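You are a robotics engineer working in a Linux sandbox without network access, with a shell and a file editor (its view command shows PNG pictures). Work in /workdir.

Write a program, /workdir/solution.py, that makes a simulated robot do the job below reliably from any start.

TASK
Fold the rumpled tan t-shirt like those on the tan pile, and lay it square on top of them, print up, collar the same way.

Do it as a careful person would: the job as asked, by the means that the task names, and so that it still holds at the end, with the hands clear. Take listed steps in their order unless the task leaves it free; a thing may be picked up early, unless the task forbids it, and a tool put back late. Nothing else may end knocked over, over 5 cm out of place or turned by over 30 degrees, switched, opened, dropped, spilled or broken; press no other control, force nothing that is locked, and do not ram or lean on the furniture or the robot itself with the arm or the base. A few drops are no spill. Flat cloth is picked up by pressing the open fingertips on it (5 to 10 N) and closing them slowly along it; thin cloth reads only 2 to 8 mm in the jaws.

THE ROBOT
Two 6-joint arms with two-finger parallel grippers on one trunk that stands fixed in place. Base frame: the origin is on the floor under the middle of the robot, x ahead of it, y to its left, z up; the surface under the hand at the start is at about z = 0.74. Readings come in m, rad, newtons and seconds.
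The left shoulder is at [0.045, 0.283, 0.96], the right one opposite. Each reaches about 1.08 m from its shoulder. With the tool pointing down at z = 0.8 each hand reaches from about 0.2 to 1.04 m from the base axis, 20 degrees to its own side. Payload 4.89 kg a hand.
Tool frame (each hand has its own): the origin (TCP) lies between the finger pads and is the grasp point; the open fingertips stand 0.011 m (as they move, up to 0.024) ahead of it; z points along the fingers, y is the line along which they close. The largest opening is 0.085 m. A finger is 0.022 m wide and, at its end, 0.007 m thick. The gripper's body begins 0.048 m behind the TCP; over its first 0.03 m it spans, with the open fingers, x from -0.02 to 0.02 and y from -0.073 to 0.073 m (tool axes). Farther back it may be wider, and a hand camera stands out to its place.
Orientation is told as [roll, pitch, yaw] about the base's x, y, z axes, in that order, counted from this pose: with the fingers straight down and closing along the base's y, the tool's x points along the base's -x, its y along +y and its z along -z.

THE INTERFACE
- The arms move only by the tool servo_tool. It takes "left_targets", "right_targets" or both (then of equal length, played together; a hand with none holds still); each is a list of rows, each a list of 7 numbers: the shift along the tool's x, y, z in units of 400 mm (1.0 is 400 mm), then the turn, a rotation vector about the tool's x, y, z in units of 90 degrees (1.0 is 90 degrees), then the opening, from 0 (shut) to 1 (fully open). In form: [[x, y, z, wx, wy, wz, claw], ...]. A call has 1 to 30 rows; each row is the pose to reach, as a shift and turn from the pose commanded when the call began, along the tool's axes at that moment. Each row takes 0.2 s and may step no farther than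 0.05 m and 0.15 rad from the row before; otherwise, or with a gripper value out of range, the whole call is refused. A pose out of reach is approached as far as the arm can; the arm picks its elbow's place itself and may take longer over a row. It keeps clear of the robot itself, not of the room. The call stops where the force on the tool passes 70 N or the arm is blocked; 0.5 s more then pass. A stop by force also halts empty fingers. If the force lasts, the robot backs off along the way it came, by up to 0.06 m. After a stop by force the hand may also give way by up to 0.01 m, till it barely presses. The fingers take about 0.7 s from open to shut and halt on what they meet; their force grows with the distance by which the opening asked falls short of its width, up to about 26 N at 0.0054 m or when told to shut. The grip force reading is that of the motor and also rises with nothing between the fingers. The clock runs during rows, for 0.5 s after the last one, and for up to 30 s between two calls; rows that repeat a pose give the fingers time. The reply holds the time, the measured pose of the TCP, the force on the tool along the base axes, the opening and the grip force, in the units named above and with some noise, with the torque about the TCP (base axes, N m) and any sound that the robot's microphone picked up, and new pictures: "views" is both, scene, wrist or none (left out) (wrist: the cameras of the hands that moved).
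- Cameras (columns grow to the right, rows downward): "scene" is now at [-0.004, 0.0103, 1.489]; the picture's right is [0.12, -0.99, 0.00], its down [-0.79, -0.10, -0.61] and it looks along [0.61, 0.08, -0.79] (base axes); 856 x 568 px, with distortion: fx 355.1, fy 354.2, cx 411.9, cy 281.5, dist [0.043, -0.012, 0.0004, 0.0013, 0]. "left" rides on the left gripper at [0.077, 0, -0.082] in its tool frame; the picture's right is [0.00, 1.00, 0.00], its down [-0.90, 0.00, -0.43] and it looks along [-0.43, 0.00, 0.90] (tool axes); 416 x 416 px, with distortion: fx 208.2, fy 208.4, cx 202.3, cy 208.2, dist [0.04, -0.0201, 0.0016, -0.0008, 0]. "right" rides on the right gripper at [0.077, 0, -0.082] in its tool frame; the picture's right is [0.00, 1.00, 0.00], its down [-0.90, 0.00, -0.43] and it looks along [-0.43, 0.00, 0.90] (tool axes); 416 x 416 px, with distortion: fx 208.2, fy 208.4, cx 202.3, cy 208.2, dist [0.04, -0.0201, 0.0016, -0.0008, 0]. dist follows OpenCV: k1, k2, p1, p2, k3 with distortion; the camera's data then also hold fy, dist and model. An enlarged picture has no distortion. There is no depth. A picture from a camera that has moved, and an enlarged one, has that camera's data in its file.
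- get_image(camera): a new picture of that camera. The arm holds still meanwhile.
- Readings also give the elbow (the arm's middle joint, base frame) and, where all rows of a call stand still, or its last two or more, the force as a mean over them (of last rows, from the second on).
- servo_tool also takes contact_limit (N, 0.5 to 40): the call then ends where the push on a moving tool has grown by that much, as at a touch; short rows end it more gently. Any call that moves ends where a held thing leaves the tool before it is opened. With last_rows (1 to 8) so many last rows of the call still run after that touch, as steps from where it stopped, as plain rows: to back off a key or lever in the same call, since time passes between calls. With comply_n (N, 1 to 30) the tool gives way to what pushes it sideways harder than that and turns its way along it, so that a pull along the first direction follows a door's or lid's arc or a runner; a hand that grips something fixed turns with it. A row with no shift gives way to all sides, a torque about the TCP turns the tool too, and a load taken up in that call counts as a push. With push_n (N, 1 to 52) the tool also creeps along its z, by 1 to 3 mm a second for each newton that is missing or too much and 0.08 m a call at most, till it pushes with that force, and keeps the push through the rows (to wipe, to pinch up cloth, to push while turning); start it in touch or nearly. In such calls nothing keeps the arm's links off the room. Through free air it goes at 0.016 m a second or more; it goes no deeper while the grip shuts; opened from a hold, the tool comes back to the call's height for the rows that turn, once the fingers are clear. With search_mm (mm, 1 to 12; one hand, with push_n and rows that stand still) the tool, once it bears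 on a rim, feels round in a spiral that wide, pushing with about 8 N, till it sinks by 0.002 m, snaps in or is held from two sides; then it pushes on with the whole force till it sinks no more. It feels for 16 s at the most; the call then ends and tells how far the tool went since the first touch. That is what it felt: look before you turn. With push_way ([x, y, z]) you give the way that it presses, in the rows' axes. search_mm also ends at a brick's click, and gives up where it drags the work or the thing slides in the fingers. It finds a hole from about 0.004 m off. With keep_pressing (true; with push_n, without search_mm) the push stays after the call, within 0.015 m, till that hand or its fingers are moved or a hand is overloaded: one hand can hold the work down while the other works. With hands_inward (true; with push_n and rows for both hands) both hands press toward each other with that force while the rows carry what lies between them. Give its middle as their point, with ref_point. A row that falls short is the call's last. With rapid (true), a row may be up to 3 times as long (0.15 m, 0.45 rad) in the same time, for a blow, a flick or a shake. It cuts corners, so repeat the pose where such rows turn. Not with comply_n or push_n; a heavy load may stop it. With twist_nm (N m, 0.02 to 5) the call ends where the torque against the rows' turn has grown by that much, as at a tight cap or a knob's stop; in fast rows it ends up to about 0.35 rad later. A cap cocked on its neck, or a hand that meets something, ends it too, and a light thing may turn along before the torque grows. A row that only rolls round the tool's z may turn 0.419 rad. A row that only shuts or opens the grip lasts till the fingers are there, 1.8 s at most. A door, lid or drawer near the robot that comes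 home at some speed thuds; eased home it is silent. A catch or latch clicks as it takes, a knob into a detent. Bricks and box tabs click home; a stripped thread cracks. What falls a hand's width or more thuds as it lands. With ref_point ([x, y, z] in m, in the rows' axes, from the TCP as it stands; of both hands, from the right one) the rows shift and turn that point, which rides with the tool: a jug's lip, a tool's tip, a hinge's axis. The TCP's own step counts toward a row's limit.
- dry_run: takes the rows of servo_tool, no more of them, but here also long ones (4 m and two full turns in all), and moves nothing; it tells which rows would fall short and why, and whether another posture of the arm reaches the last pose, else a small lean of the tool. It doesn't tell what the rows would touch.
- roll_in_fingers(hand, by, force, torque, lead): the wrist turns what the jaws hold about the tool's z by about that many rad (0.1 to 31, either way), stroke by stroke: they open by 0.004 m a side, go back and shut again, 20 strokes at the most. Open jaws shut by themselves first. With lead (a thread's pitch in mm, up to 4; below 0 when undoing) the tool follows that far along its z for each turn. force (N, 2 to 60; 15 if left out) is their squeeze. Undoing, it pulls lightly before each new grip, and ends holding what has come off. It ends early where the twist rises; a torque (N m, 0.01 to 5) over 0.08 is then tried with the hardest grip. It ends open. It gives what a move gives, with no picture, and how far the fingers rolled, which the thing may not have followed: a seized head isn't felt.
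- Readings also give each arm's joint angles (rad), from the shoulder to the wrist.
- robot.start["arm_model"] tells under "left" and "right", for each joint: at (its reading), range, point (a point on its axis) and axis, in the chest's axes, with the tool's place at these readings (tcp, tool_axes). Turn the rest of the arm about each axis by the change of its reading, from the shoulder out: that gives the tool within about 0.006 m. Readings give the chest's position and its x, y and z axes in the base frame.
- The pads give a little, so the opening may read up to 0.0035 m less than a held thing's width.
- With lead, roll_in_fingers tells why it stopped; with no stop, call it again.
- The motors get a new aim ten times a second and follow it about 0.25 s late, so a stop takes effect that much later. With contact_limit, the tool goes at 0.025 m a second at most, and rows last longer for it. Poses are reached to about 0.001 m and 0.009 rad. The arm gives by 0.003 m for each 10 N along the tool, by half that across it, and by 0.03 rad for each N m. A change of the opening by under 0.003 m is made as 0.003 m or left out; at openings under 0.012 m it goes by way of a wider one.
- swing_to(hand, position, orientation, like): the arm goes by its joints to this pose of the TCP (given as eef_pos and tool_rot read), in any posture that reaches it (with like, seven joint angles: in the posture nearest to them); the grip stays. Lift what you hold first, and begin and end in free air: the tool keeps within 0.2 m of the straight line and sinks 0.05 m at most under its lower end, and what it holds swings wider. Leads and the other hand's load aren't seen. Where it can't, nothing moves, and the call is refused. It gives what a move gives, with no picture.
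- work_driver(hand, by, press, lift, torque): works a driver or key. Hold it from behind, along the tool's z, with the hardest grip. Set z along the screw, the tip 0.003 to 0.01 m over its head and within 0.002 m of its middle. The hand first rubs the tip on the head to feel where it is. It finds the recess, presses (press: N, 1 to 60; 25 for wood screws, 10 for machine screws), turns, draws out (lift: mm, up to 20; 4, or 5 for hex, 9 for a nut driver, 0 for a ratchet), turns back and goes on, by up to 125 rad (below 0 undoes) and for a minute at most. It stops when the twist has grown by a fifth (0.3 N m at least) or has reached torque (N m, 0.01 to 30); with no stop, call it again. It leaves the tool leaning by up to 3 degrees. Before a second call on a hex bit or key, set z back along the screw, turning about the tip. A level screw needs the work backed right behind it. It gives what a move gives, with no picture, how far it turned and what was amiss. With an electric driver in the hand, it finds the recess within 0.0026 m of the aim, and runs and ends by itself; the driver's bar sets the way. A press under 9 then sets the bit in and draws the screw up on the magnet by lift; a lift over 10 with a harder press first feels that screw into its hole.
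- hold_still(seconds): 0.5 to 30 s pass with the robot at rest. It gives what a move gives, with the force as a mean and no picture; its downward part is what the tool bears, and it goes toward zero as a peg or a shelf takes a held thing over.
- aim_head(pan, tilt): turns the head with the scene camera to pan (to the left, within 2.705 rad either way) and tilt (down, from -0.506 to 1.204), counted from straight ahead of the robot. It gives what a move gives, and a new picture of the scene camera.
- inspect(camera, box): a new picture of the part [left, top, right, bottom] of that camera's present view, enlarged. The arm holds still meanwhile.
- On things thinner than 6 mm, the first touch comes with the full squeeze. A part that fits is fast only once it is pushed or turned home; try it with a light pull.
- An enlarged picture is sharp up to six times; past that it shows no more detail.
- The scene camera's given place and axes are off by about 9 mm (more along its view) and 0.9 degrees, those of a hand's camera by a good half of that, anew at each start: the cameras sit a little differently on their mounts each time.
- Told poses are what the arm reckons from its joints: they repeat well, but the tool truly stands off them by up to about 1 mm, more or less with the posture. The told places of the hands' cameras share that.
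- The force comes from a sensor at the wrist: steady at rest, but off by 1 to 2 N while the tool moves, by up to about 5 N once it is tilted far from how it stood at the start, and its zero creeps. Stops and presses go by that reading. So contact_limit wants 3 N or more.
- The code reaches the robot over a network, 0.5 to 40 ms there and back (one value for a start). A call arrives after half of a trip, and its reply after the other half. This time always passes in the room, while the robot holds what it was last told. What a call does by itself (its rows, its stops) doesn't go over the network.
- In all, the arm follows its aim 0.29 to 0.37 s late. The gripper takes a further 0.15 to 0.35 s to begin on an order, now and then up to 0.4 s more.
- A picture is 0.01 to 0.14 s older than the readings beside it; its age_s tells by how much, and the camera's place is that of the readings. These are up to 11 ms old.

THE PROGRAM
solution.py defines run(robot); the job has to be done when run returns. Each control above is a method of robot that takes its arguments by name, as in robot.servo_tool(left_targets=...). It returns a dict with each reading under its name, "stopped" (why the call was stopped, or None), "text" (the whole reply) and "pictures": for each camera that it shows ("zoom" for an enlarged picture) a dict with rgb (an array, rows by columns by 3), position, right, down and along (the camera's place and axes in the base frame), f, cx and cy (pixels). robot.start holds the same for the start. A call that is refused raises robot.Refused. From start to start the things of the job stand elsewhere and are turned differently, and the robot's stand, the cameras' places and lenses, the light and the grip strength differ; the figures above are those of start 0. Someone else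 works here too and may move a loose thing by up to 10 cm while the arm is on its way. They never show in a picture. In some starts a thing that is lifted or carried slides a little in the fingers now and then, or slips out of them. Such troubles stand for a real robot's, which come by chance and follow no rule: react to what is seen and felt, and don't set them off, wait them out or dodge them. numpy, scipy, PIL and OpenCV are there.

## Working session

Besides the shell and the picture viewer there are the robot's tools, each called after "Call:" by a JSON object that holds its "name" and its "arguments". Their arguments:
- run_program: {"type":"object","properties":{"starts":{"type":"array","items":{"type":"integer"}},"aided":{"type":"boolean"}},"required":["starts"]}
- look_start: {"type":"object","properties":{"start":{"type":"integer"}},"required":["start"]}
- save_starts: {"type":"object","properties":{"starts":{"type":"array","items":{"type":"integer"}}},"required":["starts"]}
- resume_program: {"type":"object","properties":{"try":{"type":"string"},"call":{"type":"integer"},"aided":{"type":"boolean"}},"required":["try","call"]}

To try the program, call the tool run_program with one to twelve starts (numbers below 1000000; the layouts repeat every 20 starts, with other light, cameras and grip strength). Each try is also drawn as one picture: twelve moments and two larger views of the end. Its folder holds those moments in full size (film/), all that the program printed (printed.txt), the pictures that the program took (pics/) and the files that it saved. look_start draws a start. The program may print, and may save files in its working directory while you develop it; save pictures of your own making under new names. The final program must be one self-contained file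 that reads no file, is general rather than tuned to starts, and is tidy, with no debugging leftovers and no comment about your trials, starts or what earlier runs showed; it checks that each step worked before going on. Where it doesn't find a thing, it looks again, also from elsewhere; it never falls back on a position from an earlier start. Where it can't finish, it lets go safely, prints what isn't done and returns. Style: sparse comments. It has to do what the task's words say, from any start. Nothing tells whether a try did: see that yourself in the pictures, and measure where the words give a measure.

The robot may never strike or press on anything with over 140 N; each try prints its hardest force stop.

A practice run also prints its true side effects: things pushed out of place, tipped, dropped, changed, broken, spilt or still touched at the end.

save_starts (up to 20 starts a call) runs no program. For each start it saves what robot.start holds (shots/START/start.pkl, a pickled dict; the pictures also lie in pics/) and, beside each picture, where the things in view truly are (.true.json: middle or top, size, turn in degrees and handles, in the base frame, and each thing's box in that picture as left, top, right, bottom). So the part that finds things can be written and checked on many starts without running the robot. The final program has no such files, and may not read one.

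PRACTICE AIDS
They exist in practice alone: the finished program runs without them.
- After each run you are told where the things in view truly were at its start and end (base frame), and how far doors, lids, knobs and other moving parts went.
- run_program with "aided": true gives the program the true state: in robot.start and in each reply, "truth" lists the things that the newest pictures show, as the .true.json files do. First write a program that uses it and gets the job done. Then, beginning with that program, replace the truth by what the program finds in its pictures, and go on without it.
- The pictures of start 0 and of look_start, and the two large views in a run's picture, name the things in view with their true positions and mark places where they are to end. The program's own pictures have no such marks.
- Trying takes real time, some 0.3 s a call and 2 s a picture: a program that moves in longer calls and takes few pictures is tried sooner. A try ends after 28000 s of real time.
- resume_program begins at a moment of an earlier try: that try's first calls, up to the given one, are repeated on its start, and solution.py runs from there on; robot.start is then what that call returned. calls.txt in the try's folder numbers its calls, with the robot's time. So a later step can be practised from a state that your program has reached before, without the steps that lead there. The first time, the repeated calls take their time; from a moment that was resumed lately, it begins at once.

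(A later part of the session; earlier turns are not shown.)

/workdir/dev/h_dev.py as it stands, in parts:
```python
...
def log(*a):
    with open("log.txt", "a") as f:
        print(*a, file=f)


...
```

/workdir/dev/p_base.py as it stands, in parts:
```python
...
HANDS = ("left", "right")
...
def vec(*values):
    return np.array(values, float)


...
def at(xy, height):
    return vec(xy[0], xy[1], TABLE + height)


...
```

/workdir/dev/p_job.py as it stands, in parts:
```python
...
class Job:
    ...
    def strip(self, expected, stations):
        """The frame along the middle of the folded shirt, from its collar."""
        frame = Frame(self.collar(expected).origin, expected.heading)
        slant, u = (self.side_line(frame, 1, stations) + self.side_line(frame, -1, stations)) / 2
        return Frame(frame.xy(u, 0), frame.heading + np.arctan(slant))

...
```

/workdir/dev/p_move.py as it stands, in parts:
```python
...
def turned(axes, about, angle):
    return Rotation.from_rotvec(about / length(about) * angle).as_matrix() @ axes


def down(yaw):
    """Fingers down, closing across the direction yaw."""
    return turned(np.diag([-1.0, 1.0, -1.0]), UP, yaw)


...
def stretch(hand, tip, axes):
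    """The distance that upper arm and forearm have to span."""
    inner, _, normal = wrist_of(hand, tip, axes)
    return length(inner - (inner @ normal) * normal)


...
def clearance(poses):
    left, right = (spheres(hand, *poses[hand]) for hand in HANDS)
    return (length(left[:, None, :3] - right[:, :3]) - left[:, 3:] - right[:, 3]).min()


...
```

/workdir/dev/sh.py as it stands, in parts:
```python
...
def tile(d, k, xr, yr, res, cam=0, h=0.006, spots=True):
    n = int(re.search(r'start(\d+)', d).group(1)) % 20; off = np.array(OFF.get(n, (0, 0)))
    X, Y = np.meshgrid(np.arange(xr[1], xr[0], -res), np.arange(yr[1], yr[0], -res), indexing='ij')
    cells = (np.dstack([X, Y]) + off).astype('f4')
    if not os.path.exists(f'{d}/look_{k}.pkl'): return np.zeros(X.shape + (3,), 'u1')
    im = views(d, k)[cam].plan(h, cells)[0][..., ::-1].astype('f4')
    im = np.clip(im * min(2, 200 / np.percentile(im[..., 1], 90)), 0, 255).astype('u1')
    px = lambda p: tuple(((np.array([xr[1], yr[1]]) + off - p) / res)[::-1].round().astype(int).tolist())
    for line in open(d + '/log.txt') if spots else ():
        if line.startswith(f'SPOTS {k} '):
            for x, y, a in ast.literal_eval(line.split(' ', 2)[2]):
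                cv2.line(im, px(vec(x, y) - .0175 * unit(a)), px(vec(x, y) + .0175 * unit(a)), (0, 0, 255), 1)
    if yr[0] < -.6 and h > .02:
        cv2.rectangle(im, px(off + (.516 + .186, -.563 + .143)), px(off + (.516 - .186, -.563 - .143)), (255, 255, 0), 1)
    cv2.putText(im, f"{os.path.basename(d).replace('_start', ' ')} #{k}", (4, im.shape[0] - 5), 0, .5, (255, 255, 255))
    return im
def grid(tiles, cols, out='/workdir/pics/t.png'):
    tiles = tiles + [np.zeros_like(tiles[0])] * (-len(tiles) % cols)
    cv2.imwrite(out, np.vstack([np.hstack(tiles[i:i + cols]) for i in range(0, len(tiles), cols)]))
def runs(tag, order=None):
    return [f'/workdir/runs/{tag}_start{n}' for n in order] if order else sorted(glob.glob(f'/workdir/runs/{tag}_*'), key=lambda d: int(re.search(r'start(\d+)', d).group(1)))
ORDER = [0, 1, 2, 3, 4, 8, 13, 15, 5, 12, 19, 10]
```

View /workdir/pics/t.png

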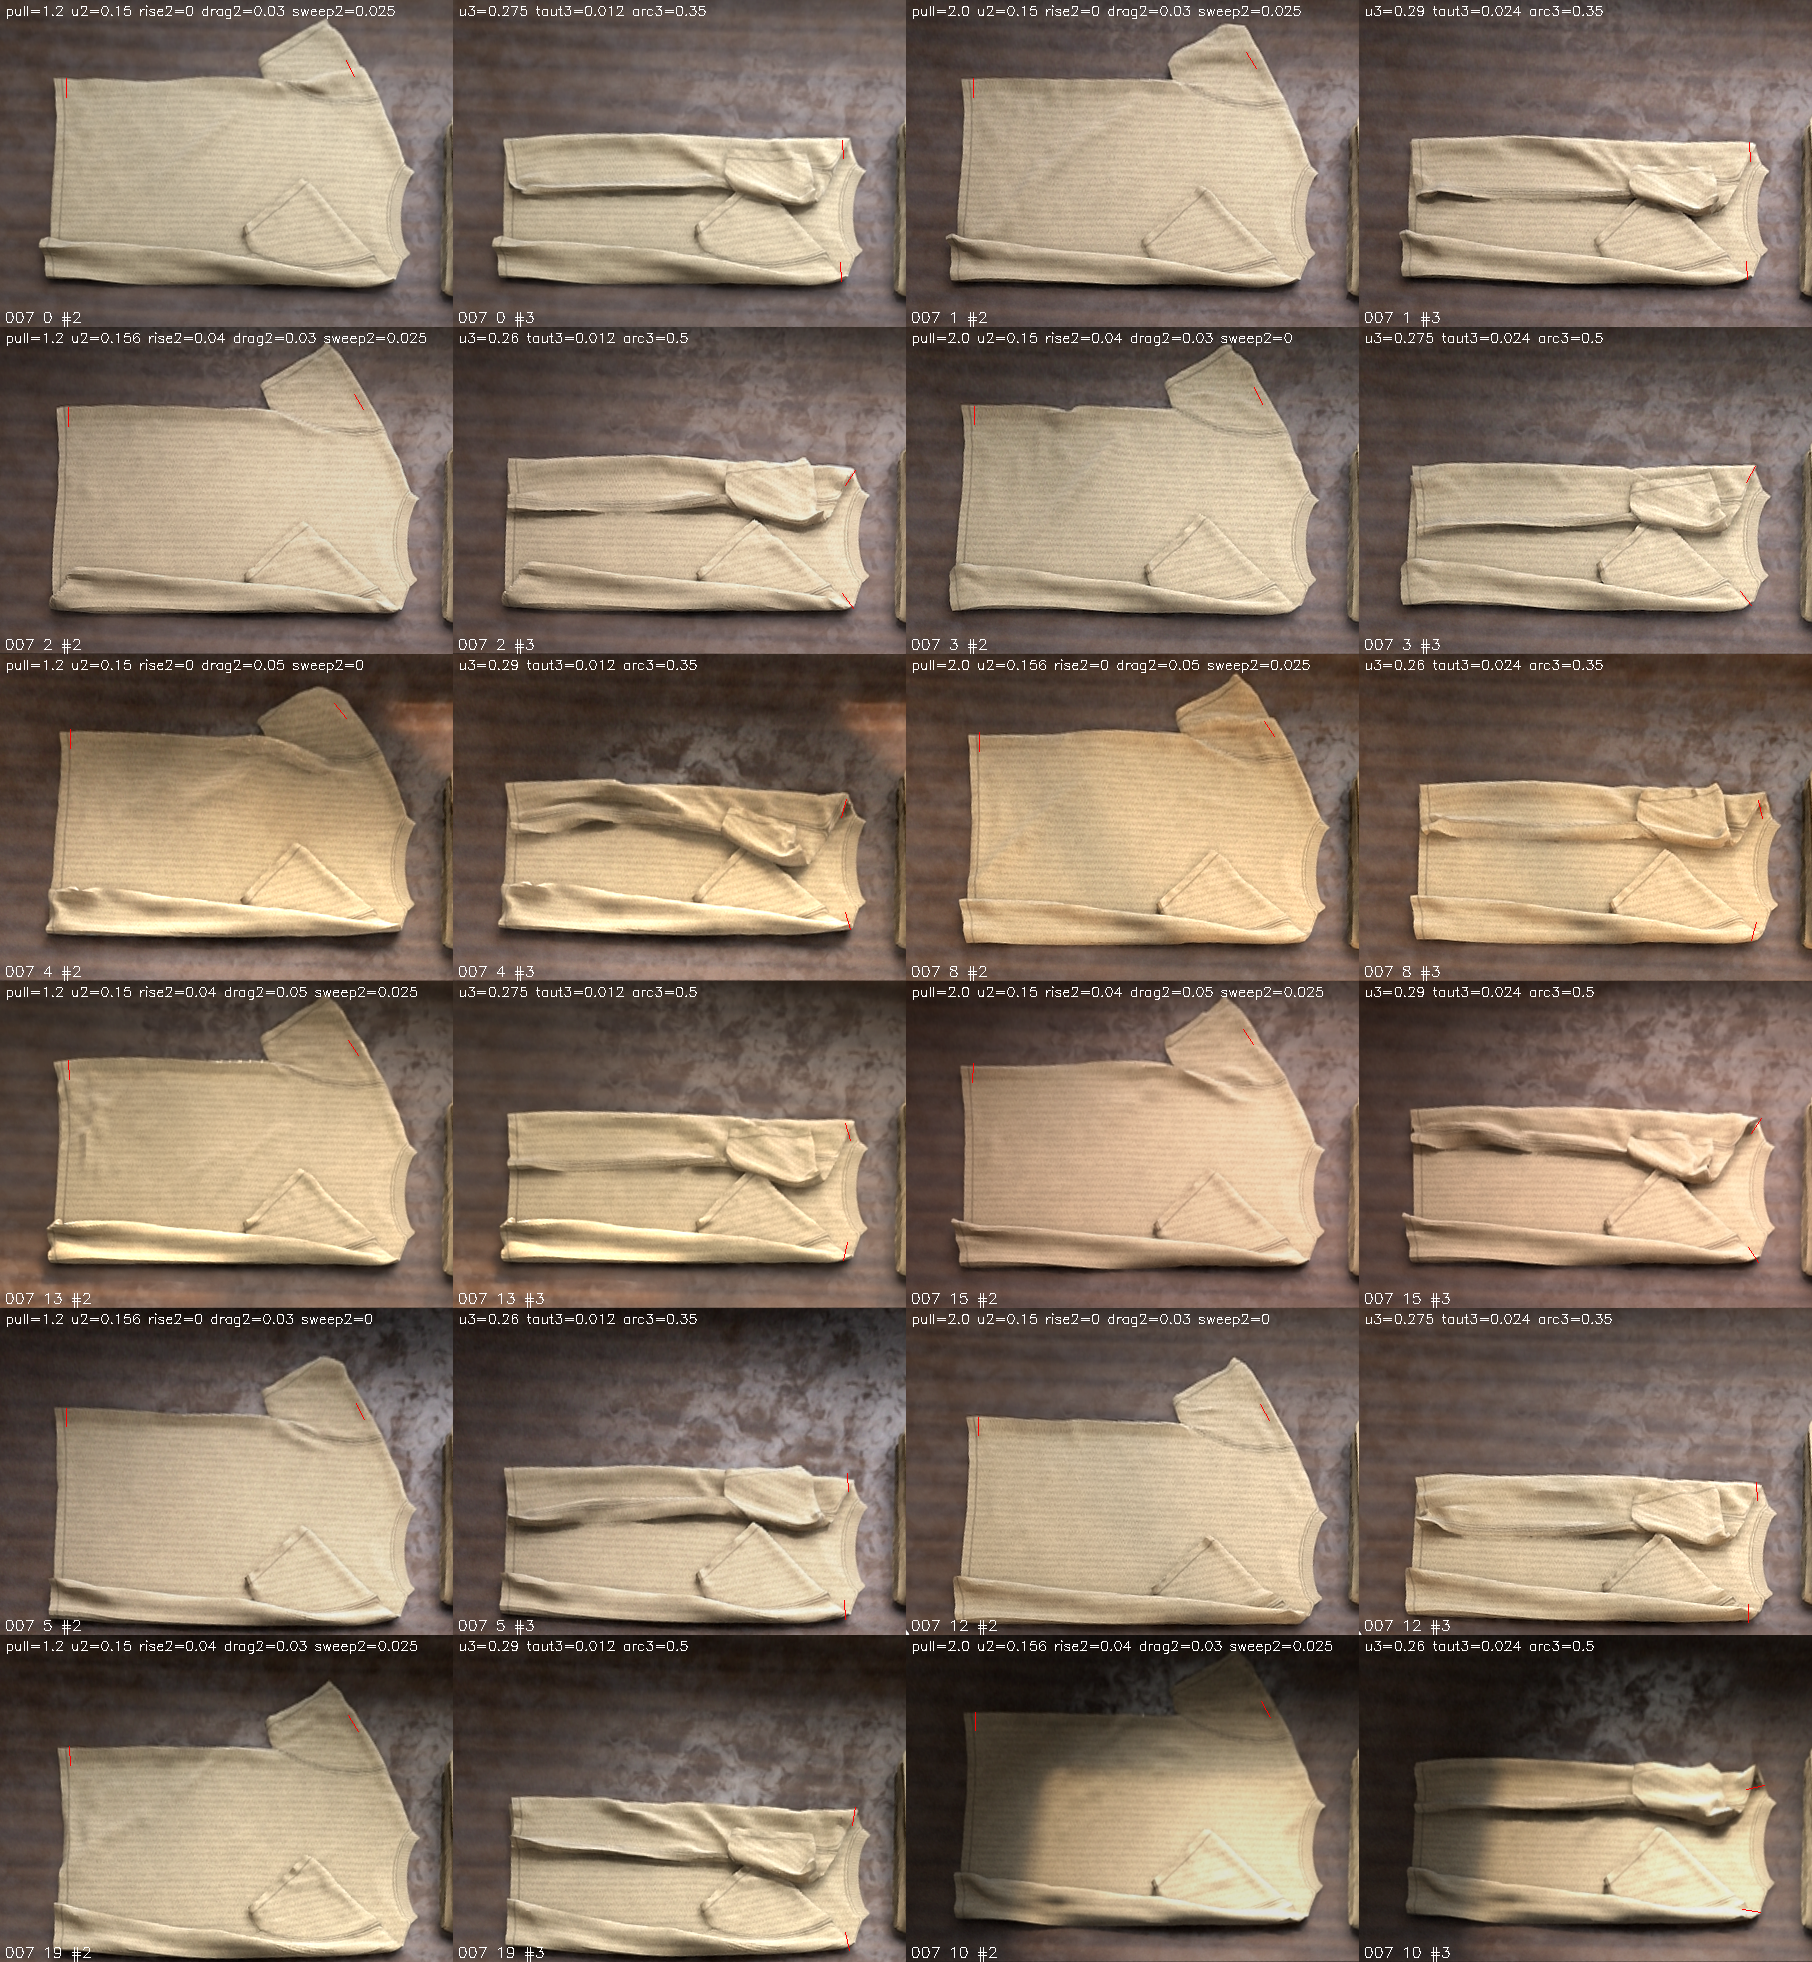

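```bash
cd /workdir; cat > /tmp/s.py <<'E'
exec(open('dev/sh.py').read())
R=runs('007',ORDER)
T=[]
for d in R:
    V=ast.literal_eval(open(d+'/log.txt').readline())
    t=tile(d,4,(0.26,0.72),(-0.09,0.39),0.0015,0,h=.015)
    cv2.putText(t,' '.join(f"{q[:2]}={V[q]}" for q in ('slant4','twist4','bite4','taut4')),(5,15),0,.45,(255,255,255))
    cv2.putText(t,' '.join(f"{q[:2]}={V[q]}" for q in ('arc4','press4','sweep4')),(5,30),0,.45,(255,255,255))
    T.append(t)
    t=tile(d,5,(0.28,0.74),(-0.8,-0.32),0.0015,0,h=.05)
    cv2.putText(t,' '.join(f"{q[:2]}={V[q]}" for q in ('slant5','bite5','taut5')),(5,15),0,.45,(255,255,255))
    T.append(t)
grid(T,6)
for d in R:
    L=open(d+'/log.txt').read().splitlines()
    out=[]
    for l in L:
        if re.search(r'(fold_in_half|stack)/move|pinch/grip',l):
            out.append(l.split()[1].split('/')[-2][:2]+':'+'/'.join(re.findall(r'o=([\d.]+)',l)))
    print(d[-8:],*out[3:], *[l[-150:] for l in L if 'short' in l and 'short4' not in l][:1])
E
python /tmp/s.py
```

```text
7_start0 gr:4.1/5.2 fo:3.5/4.9 gr:6.7/4.9 st:4.9/4.3 st:4.9/4.3
7_start1 gr:4.5/5.3 fo:4.5/5.3 gr:6.4/5.9 st:4.8/2.8 st:4.8/2.8 st:4.8/2.8  o=2.8 g=35.1  left hand out of reach, approached as far as the arm can: row 5 (row 5: the arm would meet the other arm; short by 0.009 m and 0.0 rad)
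7_start2 gr:5.5/4.4 fo:2.9/3.5 gr:4.0/3.5 st:3.5/3.5 st:3.5/3.5
7_start3 gr:5.1/4.8 fo:3.3/4.8 gr:8.4/5.1 st:6.3/5.1 st:6.3/5.1 0.035 rad) right hand out of reach, approached as far as the arm can: row 30 (row 30: the arm would meet the other arm; short by 0.03 m and 0.035 rad)
7_start4 gr:4.3/4.3 fo:4.0/4.3 gr:4.3/4.3 st:4.0/2.4 st:4.0/2.4 st:4.0/2.4  o=2.4 g=43.0  left hand out of reach, approached as far as the arm can: row 4 (row 4: the arm would meet the other arm; short by 0.005 m and 0.0 rad)
7_start8 gr:4.8/4.8 fo:4.0/2.8 gr:3.6/4.8 st:3.2/4.0 st:3.2/4.0
_start13 gr:4.0/3.3 fo:4.0/2.6 gr:3.3/4.3 st:3.3/4.0 st:3.3/4.0 st:3.3/2.6
_start15 gr:1.7/4.5 fo:1.7/3.6 gr:4.8/6.7 st:4.8/5.9 st:4.5/5.9 st:4.5/5.9
7_start5 gr:3.2/4.0 fo:2.8/3.6 gr:0.0/6.0
_start12 gr:4.8/2.9 fo:4.3/2.9 gr:5.5/4.3 st:4.8/3.6 st:4.8/3.6 st:4.8/3.6
_start19 gr:4.7/4.3 fo:4.0/4.0 gr:6.8/5.0 st:6.1/2.9 st:5.0/2.9
_start10 gr:5.3/0.0
```

View /workdir/pics/t.png

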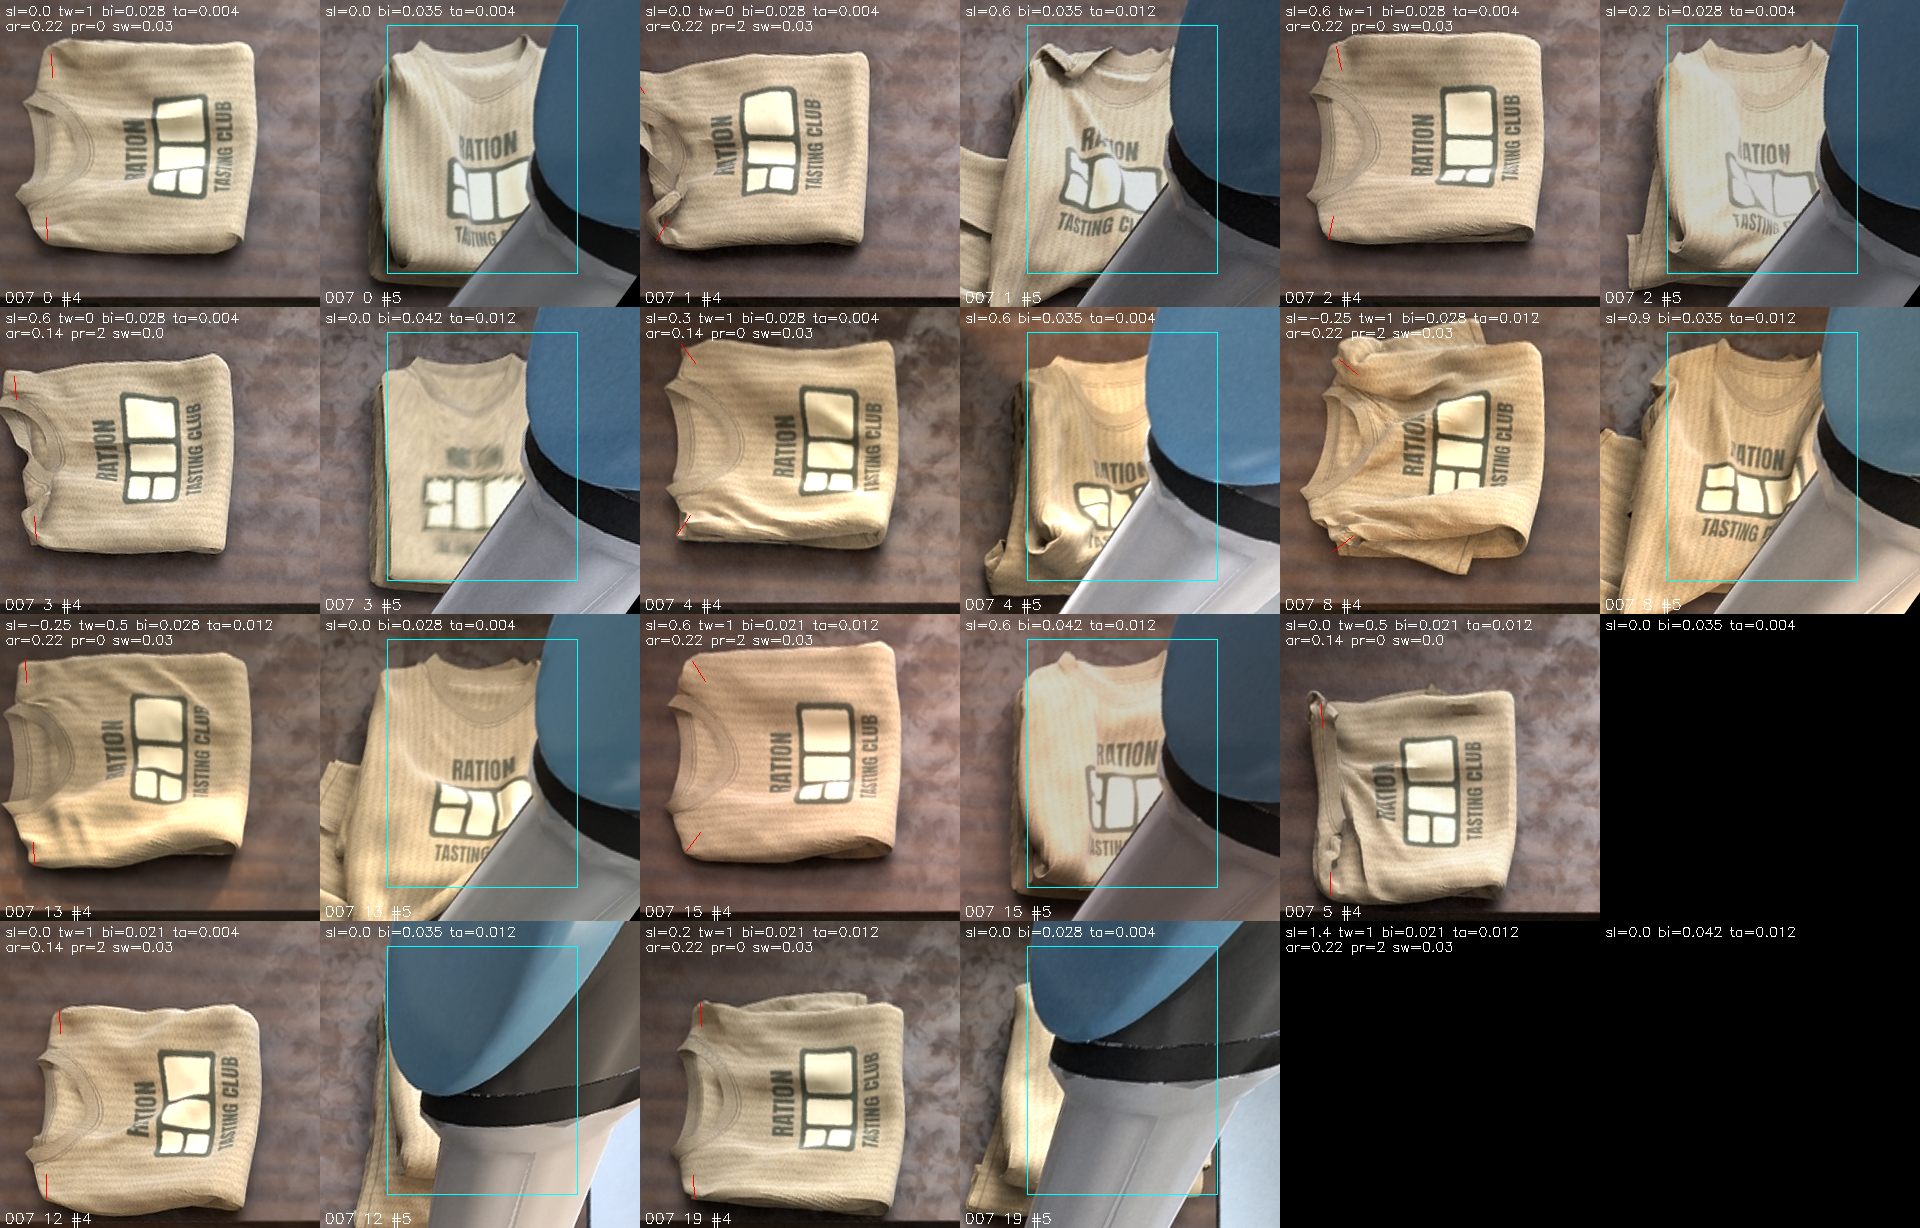

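```bash
cd /workdir; cat > /tmp/s.py <<'E'
exec(open('dev/sh.py').read())
R=runs('007',[0,15,2,4,12,19])
T=[]
for d in R:
    t=tile(d,5,(0.26,0.76),(-0.8,-0.32),0.001,1,h=.055)
    T.append(t)
grid(T,3)
for d in runs('007',ORDER):
    for l in open(d+'/log.txt'):
        if l.startswith('LOOK 4') or l.startswith('SPOTS 4') or (l.startswith('LOOK 5') and d in R[:2]): print(d[-7:],l.strip()[:330])
E
python /tmp/s.py; grep -n "stack\|lay_down" runs/007_start3/log.txt | cut -c1-420
```

```text
_start0 LOOK 4 after call 57 [{'corners': [[0.622, 0.01, 0.774], [0.64, 0.319, 0.757], [0.353, 0.32, 0.763], [0.357, 0.027, 0.757]], 'own_corners': [[0.438, 0.33, 0.755], [0.543, 0.309, 0.751], [0.596, 0.109, 0.749], [0.359, 0.139, 0.742]], 'neck': [0.497, 0.344, 0.742], 'top_z': 0.791}]
_start0 SPOTS 4 [[0.3768, 0.3207, 0.05], [0.6217, 0.3132, -3.1]]
_start0 LOOK 5 after call 69 [{'corners': [[0.356, -0.717, 0.815], [0.665, -0.687, 0.787], [0.648, -0.423, 0.794], [0.335, -0.442, 0.798]], 'own_corners': [[0.647, -0.501, 0.781], [0.636, -0.6, 0.79], [0.447, -0.678, 0.788], [0.456, -0.455, 0.787]], 'neck': [0.667, -0.552, 0.781], 'top_z': 0.827}]
_start1 LOOK 4 after call 61 [{'corners': [[0.355, 0.062, 0.757], [0.629, 0.051, 0.759], [0.609, 0.402, 0.759], [0.368, 0.372, 0.754]], 'own_corners': [[0.441, 0.34, 0.742], [0.521, 0.316, 0.751], [0.614, 0.218, 0.761], [0.477, 0.213, 0.745]], 'neck': [0.493, 0.38, 0.77], 'top_z': 0.788}]
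_start1 SPOTS 4 [[0.3745, 0.3565, -0.54], [0.5949, 0.3953, -2.48]]
_start2 LOOK 4 after call 55 [{'corners': [[0.365, 0.009, 0.76], [0.647, 0.003, 0.761], [0.642, 0.315, 0.757], [0.365, 0.321, 0.743]], 'own_corners': [[0.408, 0.247, 0.745], [0.547, 0.308, 0.75], [0.658, 0.095, 0.741], [0.372, 0.11, 0.751]], 'neck': [0.508, 0.333, 0.742], 'top_z': 0.793}]
_start2 SPOTS 4 [[0.3783, 0.3144, -0.19], [0.6335, 0.3023, -2.93]]
_start3 LOOK 4 after call 62 [{'corners': [[0.353, 0.056, 0.76], [0.623, 0.047, 0.756], [0.62, 0.375, 0.756], [0.367, 0.349, 0.746]], 'own_corners': [[0.433, 0.339, 0.749], [0.517, 0.327, 0.749], [0.56, 0.181, 0.75], [0.515, 0.202, 0.748]], 'neck': [0.507, 0.36, 0.768], 'top_z': 0.793}]
_start3 SPOTS 4 [[0.3893, 0.3375, 0.07], [0.5997, 0.367, -3.07]]
_start4 LOOK 4 after call 55 [{'corners': [[0.656, 0.012, 0.749], [0.663, 0.327, 0.744], [0.376, 0.335, 0.742], [0.364, 0.027, 0.757]], 'own_corners': [[0.437, 0.328, 0.747], [0.591, 0.32, 0.749], [0.57, 0.122, 0.755], [0.528, 0.144, 0.745]], 'neck': [0.522, 0.337, 0.746], 'top_z': 0.786}]
_start4 SPOTS 4 [[0.3936, 0.325, -0.58], [0.6505, 0.3182, -2.52]]
_start8 LOOK 4 after call 62 [{'corners': [[0.647, 0.001, 0.758], [0.645, 0.299, 0.751], [0.402, 0.344, 0.752], [0.354, 0.023, 0.764]], 'own_corners': [[0.436, 0.314, 0.742], [0.565, 0.291, 0.749], [0.713, 0.123, 0.741], [0.329, 0.138, 0.741]], 'neck': [0.524, 0.331, 0.742], 'top_z': 0.797}]
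_start8 SPOTS 4 [[0.3656, 0.2961, -0.9], [0.6306, 0.2881, -2.24]]
start13 LOOK 4 after call 55 [{'corners': [[0.363, 0.037, 0.77], [0.637, 0.022, 0.759], [0.646, 0.361, 0.754], [0.349, 0.348, 0.754]], 'own_corners': [[0.448, 0.299, 0.746], [0.543, 0.304, 0.749], [0.611, 0.243, 0.749], [0.44, 0.197, 0.745]], 'neck': [0.507, 0.376, 0.742], 'top_z': 0.791}]
start13 SPOTS 4 [[0.3609, 0.3398, 0.04], [0.6357, 0.3513, -3.1]]
start15 LOOK 4 after call 62 [{'corners': [[0.365, 0.012, 0.762], [0.654, 0.012, 0.769], [0.652, 0.315, 0.754], [0.363, 0.323, 0.753]], 'own_corners': [[0.445, 0.329, 0.748], [0.605, 0.308, 0.753], [0.629, 0.092, 0.766], [0.381, 0.105, 0.749]], 'neck': [0.511, 0.334, 0.744], 'top_z': 0.795}]
start15 SPOTS 4 [[0.3788, 0.3104, -0.6], [0.6344, 0.3019, -2.54]]
start15 LOOK 5 after call 76 [{'corners': [[0.35, -0.724, 0.804], [0.651, -0.701, 0.799], [0.657, -0.433, 0.785], [0.339, -0.43, 0.8]], 'own_corners': [[0.647, -0.503, 0.781], [0.62, -0.637, 0.786], [0.436, -0.738, 0.782], [0.439, -0.439, 0.787]], 'neck': [0.666, -0.555, 0.781], 'top_z': 0.826}]
_start5 LOOK 4 after call 56 [{'corners': [[0.355, 0.003, 0.765], [0.639, -0.008, 0.759], [0.634, 0.289, 0.767], [0.358, 0.282, 0.751]], 'own_corners': [[0.453, 0.289, 0.747], [0.545, 0.263, 0.752], [0.65, 0.11, 0.765], [0.483, 0.164, 0.745]], 'neck': [0.51, 0.25, 0.764], 'top_z': 0.803}]
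_start5 SPOTS 4 [[0.3657, 0.265, 0.04], [0.6185, 0.2778, -3.1]]
start12 LOOK 4 after call 63 [{'corners': [[0.671, 0.105, 0.752], [0.69, 0.411, 0.753], [0.404, 0.423, 0.756], [0.393, 0.127, 0.76]], 'own_corners': [[0.505, 0.421, 0.746], [0.596, 0.406, 0.757], [0.626, 0.185, 0.755], [0.53, 0.25, 0.745]], 'neck': [0.548, 0.43, 0.746], 'top_z': 0.793}]
start12 SPOTS 4 [[0.4226, 0.4206, 0.02], [0.6693, 0.4004, -3.12]]
start19 LOOK 4 after call 57 [{'corners': [[0.681, -0.003, 0.766], [0.691, 0.307, 0.758], [0.413, 0.321, 0.757], [0.386, 0.017, 0.761]], 'own_corners': [[0.5, 0.31, 0.747], [0.606, 0.306, 0.75], [0.73, 0.078, 0.741], [0.394, 0.105, 0.751]], 'neck': [0.559, 0.325, 0.742], 'top_z': 0.784}]
start19 SPOTS 4 [[0.422, 0.3095, 0.04], [0.6794, 0.2992, -3.1]]
57:53 fold_in_half/lay_down/stay t=146.5 real=1518 | l [0.618, 0.311, 0.782] F=[-0.6, 0.1, 1.9] o=3.3 g=19.5 | r [0.394, 0.32, 0.784] F=[0.3, -0.5, 1.5] o=4.8 g=4.3 
58:54 lay_down/press/stay t=147.8 real=1564 | l [0.618, 0.311, 0.782] F=[-0.9, -0.1, 2.1] o=3.3 g=19.7 | r [0.394, 0.32, 0.784] F=[0.4, -0.5, 2.0] o=4.8 g=4.0 
59:55 lay_down/press/stay t=149.1 real=1607 | l [0.618, 0.311, 0.782] F=[-0.8, -0.1, 2.1] o=3.3 g=19.9 | r [0.394, 0.32, 0.784] F=[0.4, -0.2, 2.0] o=4.8 g=4.4 
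60:56 lay_down/press/stay t=150.3 real=1648 | l [0.618, 0.311, 0.782] F=[-0.7, 0.0, 2.1] o=3.3 g=19.7 | r [0.394, 0.32, 0.784] F=[0.5, -0.6, 1.8] o=4.8 g=4.3 
61:57 lay_down/press/stay t=151.6 real=1690 | l [0.618, 0.311, 0.782] F=[-0.6, 0.1, 2.1] o=3.3 g=20.1 | r [0.394, 0.32, 0.784] F=[0.4, -0.7, 1.9] o=4.8 g=4.4 
63:59 lay_down/let_go/move t=154.8 real=1762 | l [0.625, 0.312, 0.87] F=[-0.5, 0.6, -0.7] o=20.4 g=0.0 | r [0.395, 0.32, 0.873] F=[0.0, 0.0, -0.5] o=19.5 g=0.0 
74:69 _run_code/stack/move t=185.5 real=2113 | l [0.327, -0.427, 1.146] F=[-0.1, -2.3, -1.3] o=6.3 g=16.2 | r [0.341, -0.652, 1.144] F=[0.6, 3.3, -0.8] o=5.1 g=19.8  left hand out of reach, approached as far as the arm can: row 30 (row 30: the arm would meet the other arm; short by 0.032 m and 0.035 rad) right hand out of reach, approached as far as the arm can: row 30 (row 30: the arm would meet the other arm; short
75:70 _run_code/stack/move t=186.4 real=2125 | l [0.328, -0.432, 1.141] F=[-0.2, -2.0, -0.9] o=6.3 g=16.6 | r [0.339, -0.657, 1.138] F=[0.4, 2.6, -0.4] o=5.1 g=19.7  left hand out of reach, approached as far as the arm can: row 1 (row 1: the arm would meet the other arm; short by 0.02 m and 0.017 rad) right hand out of reach, approached as far as the arm can: row 1 (row 1: the arm would meet the other arm; short by 0
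77:72 lay_down/let_go/move t=189.9 real=2191 | l [0.326, -0.392, 1.186] F=[0.1, 0.0, -0.9] o=20.4 g=0.1 | r [0.341, -0.696, 1.187] F=[0.9, 0.7, 0.3] o=20.1 g=0.0  left hand out of reach, approached as far as the arm can: row 6 (row 6: the arm would meet the other arm; short by 0.011 m and 0.0 rad) right hand out of reach, approached as far as the arm can: row 6 (row 6: the arm would meet the other arm; short by 0.008
```

View /workdir/pics/t.png

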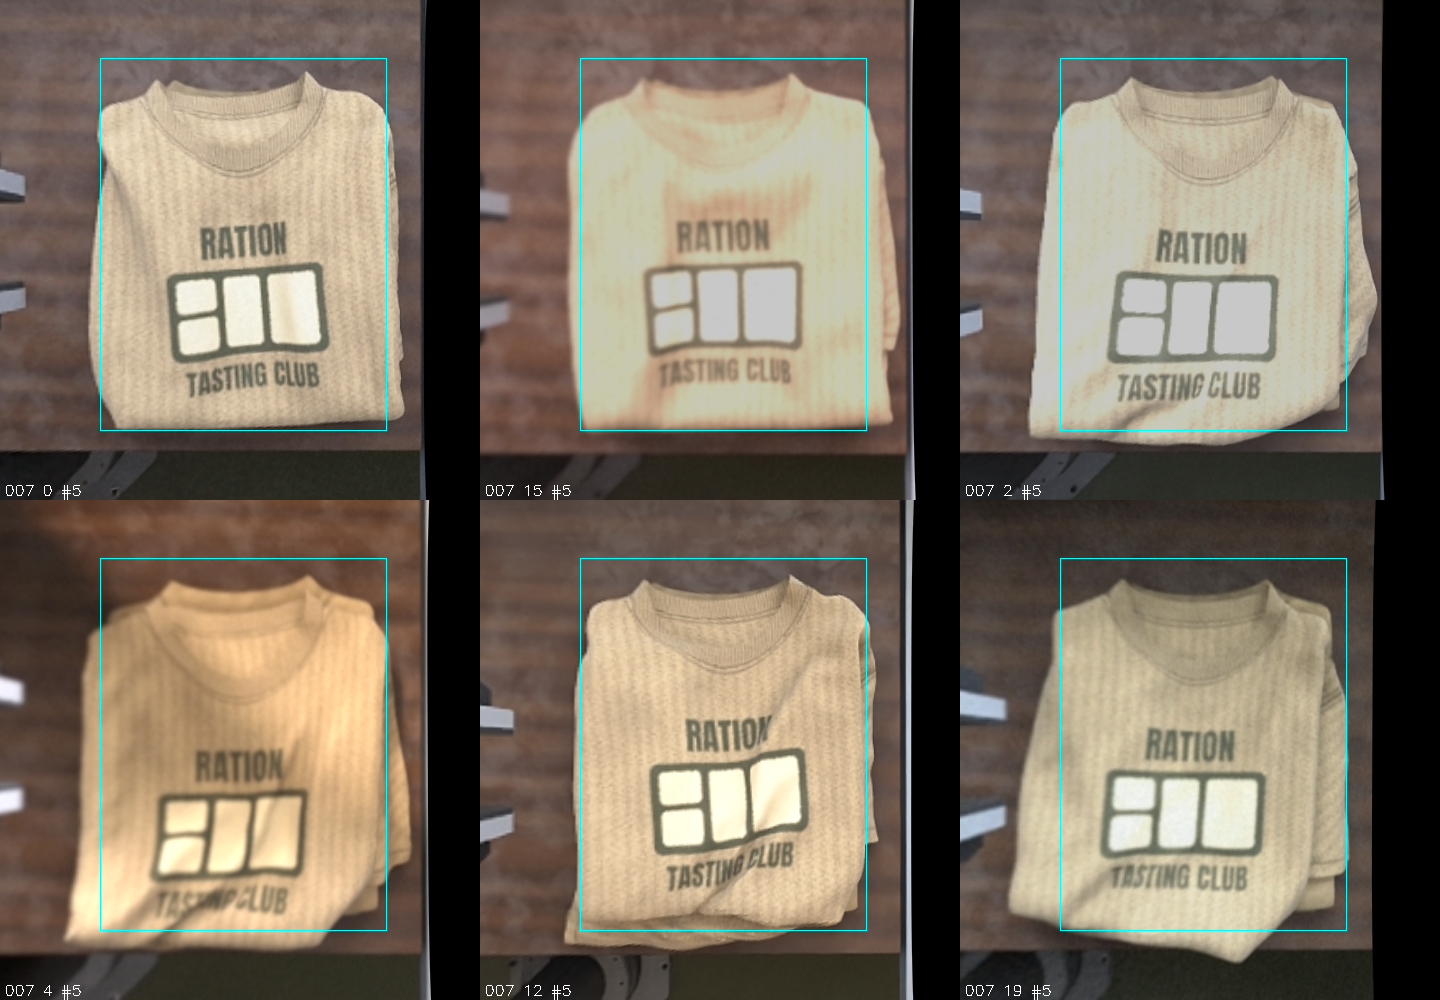

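```bash
cd /workdir
grep -h "short by" runs/007_start*/log.txt | cut -c1-175; cat > /tmp/k.py <<'E'
exec(open('dev/p_base.py').read()+open('dev/p_move.py').read())
import itertools
def ax(yaw,out,pitch,side): return turned(turned(down(yaw),vec(1,0,0),-side*out),vec(0,1,0),pitch)
for x,z in ((.33,.385),(.36,.35),(.40,.31),(.45,.26)):
    res=[]
    for lo,lp,ro,rp in itertools.product((.3,.6,.9,1.2),(-.3,0,.3,.6),(0,.3,.6,.9,1.2),(-.6,-.3,0,.3,.6)):
        P={'left':(at((x,-.445),z),ax(np.pi,lo,lp,1)),'right':(at((x,-.685),z),ax(0,ro,rp,-1))}
        s=[stretch(h,*P[h]) for h in HANDS]
        if s[0]<.8 and s[1]>.2: res.append((round(clearance(P),3),lo,lp,ro,rp,round(s[0],2),round(s[1],2)))
    res.sort(reverse=True)
    print(x,z,res[:3]); print('    ',[r for r in res if r[1:5] in ((.6,0,.6,0),(.6,.3,.6,0),(.9,.3,.6,0),(.9,.3,.9,0),(.9,.3,.6,.3),(.9,.3,.6,-.3),(.9,0,.9,0),(.9,.6,.6,0))])
E
python /tmp/k.py
```

```text
69 _run_code/stack/move t=187.9 real=2087 | l [0.324, -0.431, 1.144] F=[-1.0, -0.8, -1.0] o=4.8 g=34.4 | r [0.325, -0.678, 1.144] F=[-1.1, 1.4, -0.4] o=2.8 g=35.1  left hand o
69 _run_code/stack/move t=185.5 real=2113 | l [0.327, -0.427, 1.146] F=[-0.1, -2.3, -1.3] o=6.3 g=16.2 | r [0.341, -0.652, 1.144] F=[0.6, 3.3, -0.8] o=5.1 g=19.8  left hand ou
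70 _run_code/stack/move t=186.4 real=2125 | l [0.328, -0.432, 1.141] F=[-0.2, -2.0, -0.9] o=6.3 g=16.6 | r [0.339, -0.657, 1.138] F=[0.4, 2.6, -0.4] o=5.1 g=19.7  left hand ou
72 lay_down/let_go/move t=189.9 real=2191 | l [0.326, -0.392, 1.186] F=[0.1, 0.0, -0.9] o=20.4 g=0.1 | r [0.341, -0.696, 1.187] F=[0.9, 0.7, 0.3] o=20.1 g=0.0  left hand out o
62 _run_code/stack/move t=166.2 real=1857 | l [0.322, -0.433, 1.138] F=[0.1, 0.5, -0.9] o=4.0 g=42.4 | r [0.328, -0.697, 1.137] F=[1.1, 1.1, -1.1] o=2.4 g=43.0  left hand out 
0.33 0.385 [(np.float64(0.124), 0.6, 0.6, 0, 0.3, np.float64(0.78), np.float64(0.54)), (np.float64(0.121), 0.6, 0.6, 0, 0, np.float64(0.78), np.float64(0.5)), (np.float64(0.115), 0.6, 0.6, 0, 0.6, np.float64(0.78), np.float64(0.58))]
     [(np.float64(0.069), 0.9, 0.6, 0.6, 0, np.float64(0.7), np.float64(0.59)), (np.float64(0.058), 0.6, 0.3, 0.6, 0, np.float64(0.76), np.float64(0.59)), (np.float64(0.053), 0.9, 0.3, 0.6, 0, np.float64(0.69), np.float64(0.59)), (np.float64(0.051), 0.9, 0.3, 0.6, -0.3, np.float64(0.69), np.float64(0.56)), (np.float64(0.049), 0.9, 0.3, 0.9, 0, np.float64(0.69), np.float64(0.62)), (np.float64(0.049), 0.9, 0.3, 0.6, 0.3, np.float64(0.69), np.float64(0.62)), (np.float64(0.033), 0.9, 0, 0.9, 0, np.float64(0.68), np.float64(0.62)), (np.float64(0.03), 0.6, 0, 0.6, 0, np.float64(0.75), np.float64(0.59))]
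0.36 0.35 [(np.float64(0.149), 0.6, 0.6, 0, 0.3, np.float64(0.78), np.float64(0.53)), (np.float64(0.147), 0.6, 0.6, 0, 0, np.float64(0.78), np.float64(0.48)), (np.float64(0.14), 0.6, 0.6, 0, 0.6, np.float64(0.78), np.float64(0.57))]
     [(np.float64(0.098), 0.9, 0.6, 0.6, 0, np.float64(0.7), np.float64(0.57)), (np.float64(0.088), 0.6, 0.3, 0.6, 0, np.float64(0.76), np.float64(0.57)), (np.float64(0.082), 0.9, 0.3, 0.6, 0, np.float64(0.69), np.float64(0.57)), (np.float64(0.081), 0.9, 0.3, 0.6, -0.3, np.float64(0.69), np.float64(0.54)), (np.float64(0.078), 0.9, 0.3, 0.6, 0.3, np.float64(0.69), np.float64(0.61)), (np.float64(0.075), 0.9, 0.3, 0.9, 0, np.float64(0.69), np.float64(0.61)), (np.float64(0.063), 0.6, 0, 0.6, 0, np.float64(0.74), np.float64(0.57)), (np.float64(0.058), 0.9, 0, 0.9, 0, np.float64(0.68), np.float64(0.61))]
0.4 0.31 [(np.float64(0.171), 0.6, 0.6, 0, -0.3, np.float64(0.79), np.float64(0.41)), (np.float64(0.166), 0.9, 0.6, 0, 0.3, np.float64(0.71), np.float64(0.52)), (np.float64(0.166), 0.6, 0.6, 0.3, 0, np.float64(0.79), np.float64(0.52))]
     [(np.float64(0.138), 0.9, 0.6, 0.6, 0, np.float64(0.71), np.float64(0.56)), (np.float64(0.126), 0.6, 0.3, 0.6, 0, np.float64(0.76), np.float64(0.56)), (np.float64(0.122), 0.9, 0.3, 0.6, 0, np.float64(0.7), np.float64(0.56)), (np.float64(0.122), 0.9, 0.3, 0.6, -0.3, np.float64(0.7), np.float64(0.53)), (np.float64(0.117), 0.9, 0.3, 0.6, 0.3, np.float64(0.7), np.float64(0.6)), (np.float64(0.114), 0.9, 0.3, 0.9, 0, np.float64(0.7), np.float64(0.6)), (np.float64(0.102), 0.6, 0, 0.6, 0, np.float64(0.74), np.float64(0.56)), (np.float64(0.096), 0.9, 0, 0.9, 0, np.float64(0.68), np.float64(0.6))]
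0.45 0.26 [(np.float64(0.203), 0.6, 0.6, 0.3, -0.6, np.float64(0.8), np.float64(0.4)), (np.float64(0.201), 0.9, 0.6, 0.3, 0, np.float64(0.73), np.float64(0.52)), (np.float64(0.2), 1.2, 0.6, 0, 0.3, np.float64(0.7), np.float64(0.53))]
     [(np.float64(0.189), 0.9, 0.6, 0.6, 0, np.float64(0.73), np.float64(0.56)), (np.float64(0.176), 0.6, 0.3, 0.6, 0, np.float64(0.77), np.float64(0.56)), (np.float64(0.172), 0.9, 0.3, 0.6, 0, np.float64(0.71), np.float64(0.56)), (np.float64(0.172), 0.9, 0.3, 0.6, -0.3, np.float64(0.71), np.float64(0.52)), (np.float64(0.166), 0.9, 0.3, 0.6, 0.3, np.float64(0.71), np.float64(0.61)), (np.float64(0.161), 0.9, 0.3, 0.9, 0, np.float64(0.71), np.float64(0.6)), (np.float64(0.149), 0.6, 0, 0.6, 0, np.float64(0.75), np.float64(0.56)), (np.float64(0.144), 0.9, 0, 0.9, 0, np.float64(0.69), np.float64(0.6))]
```

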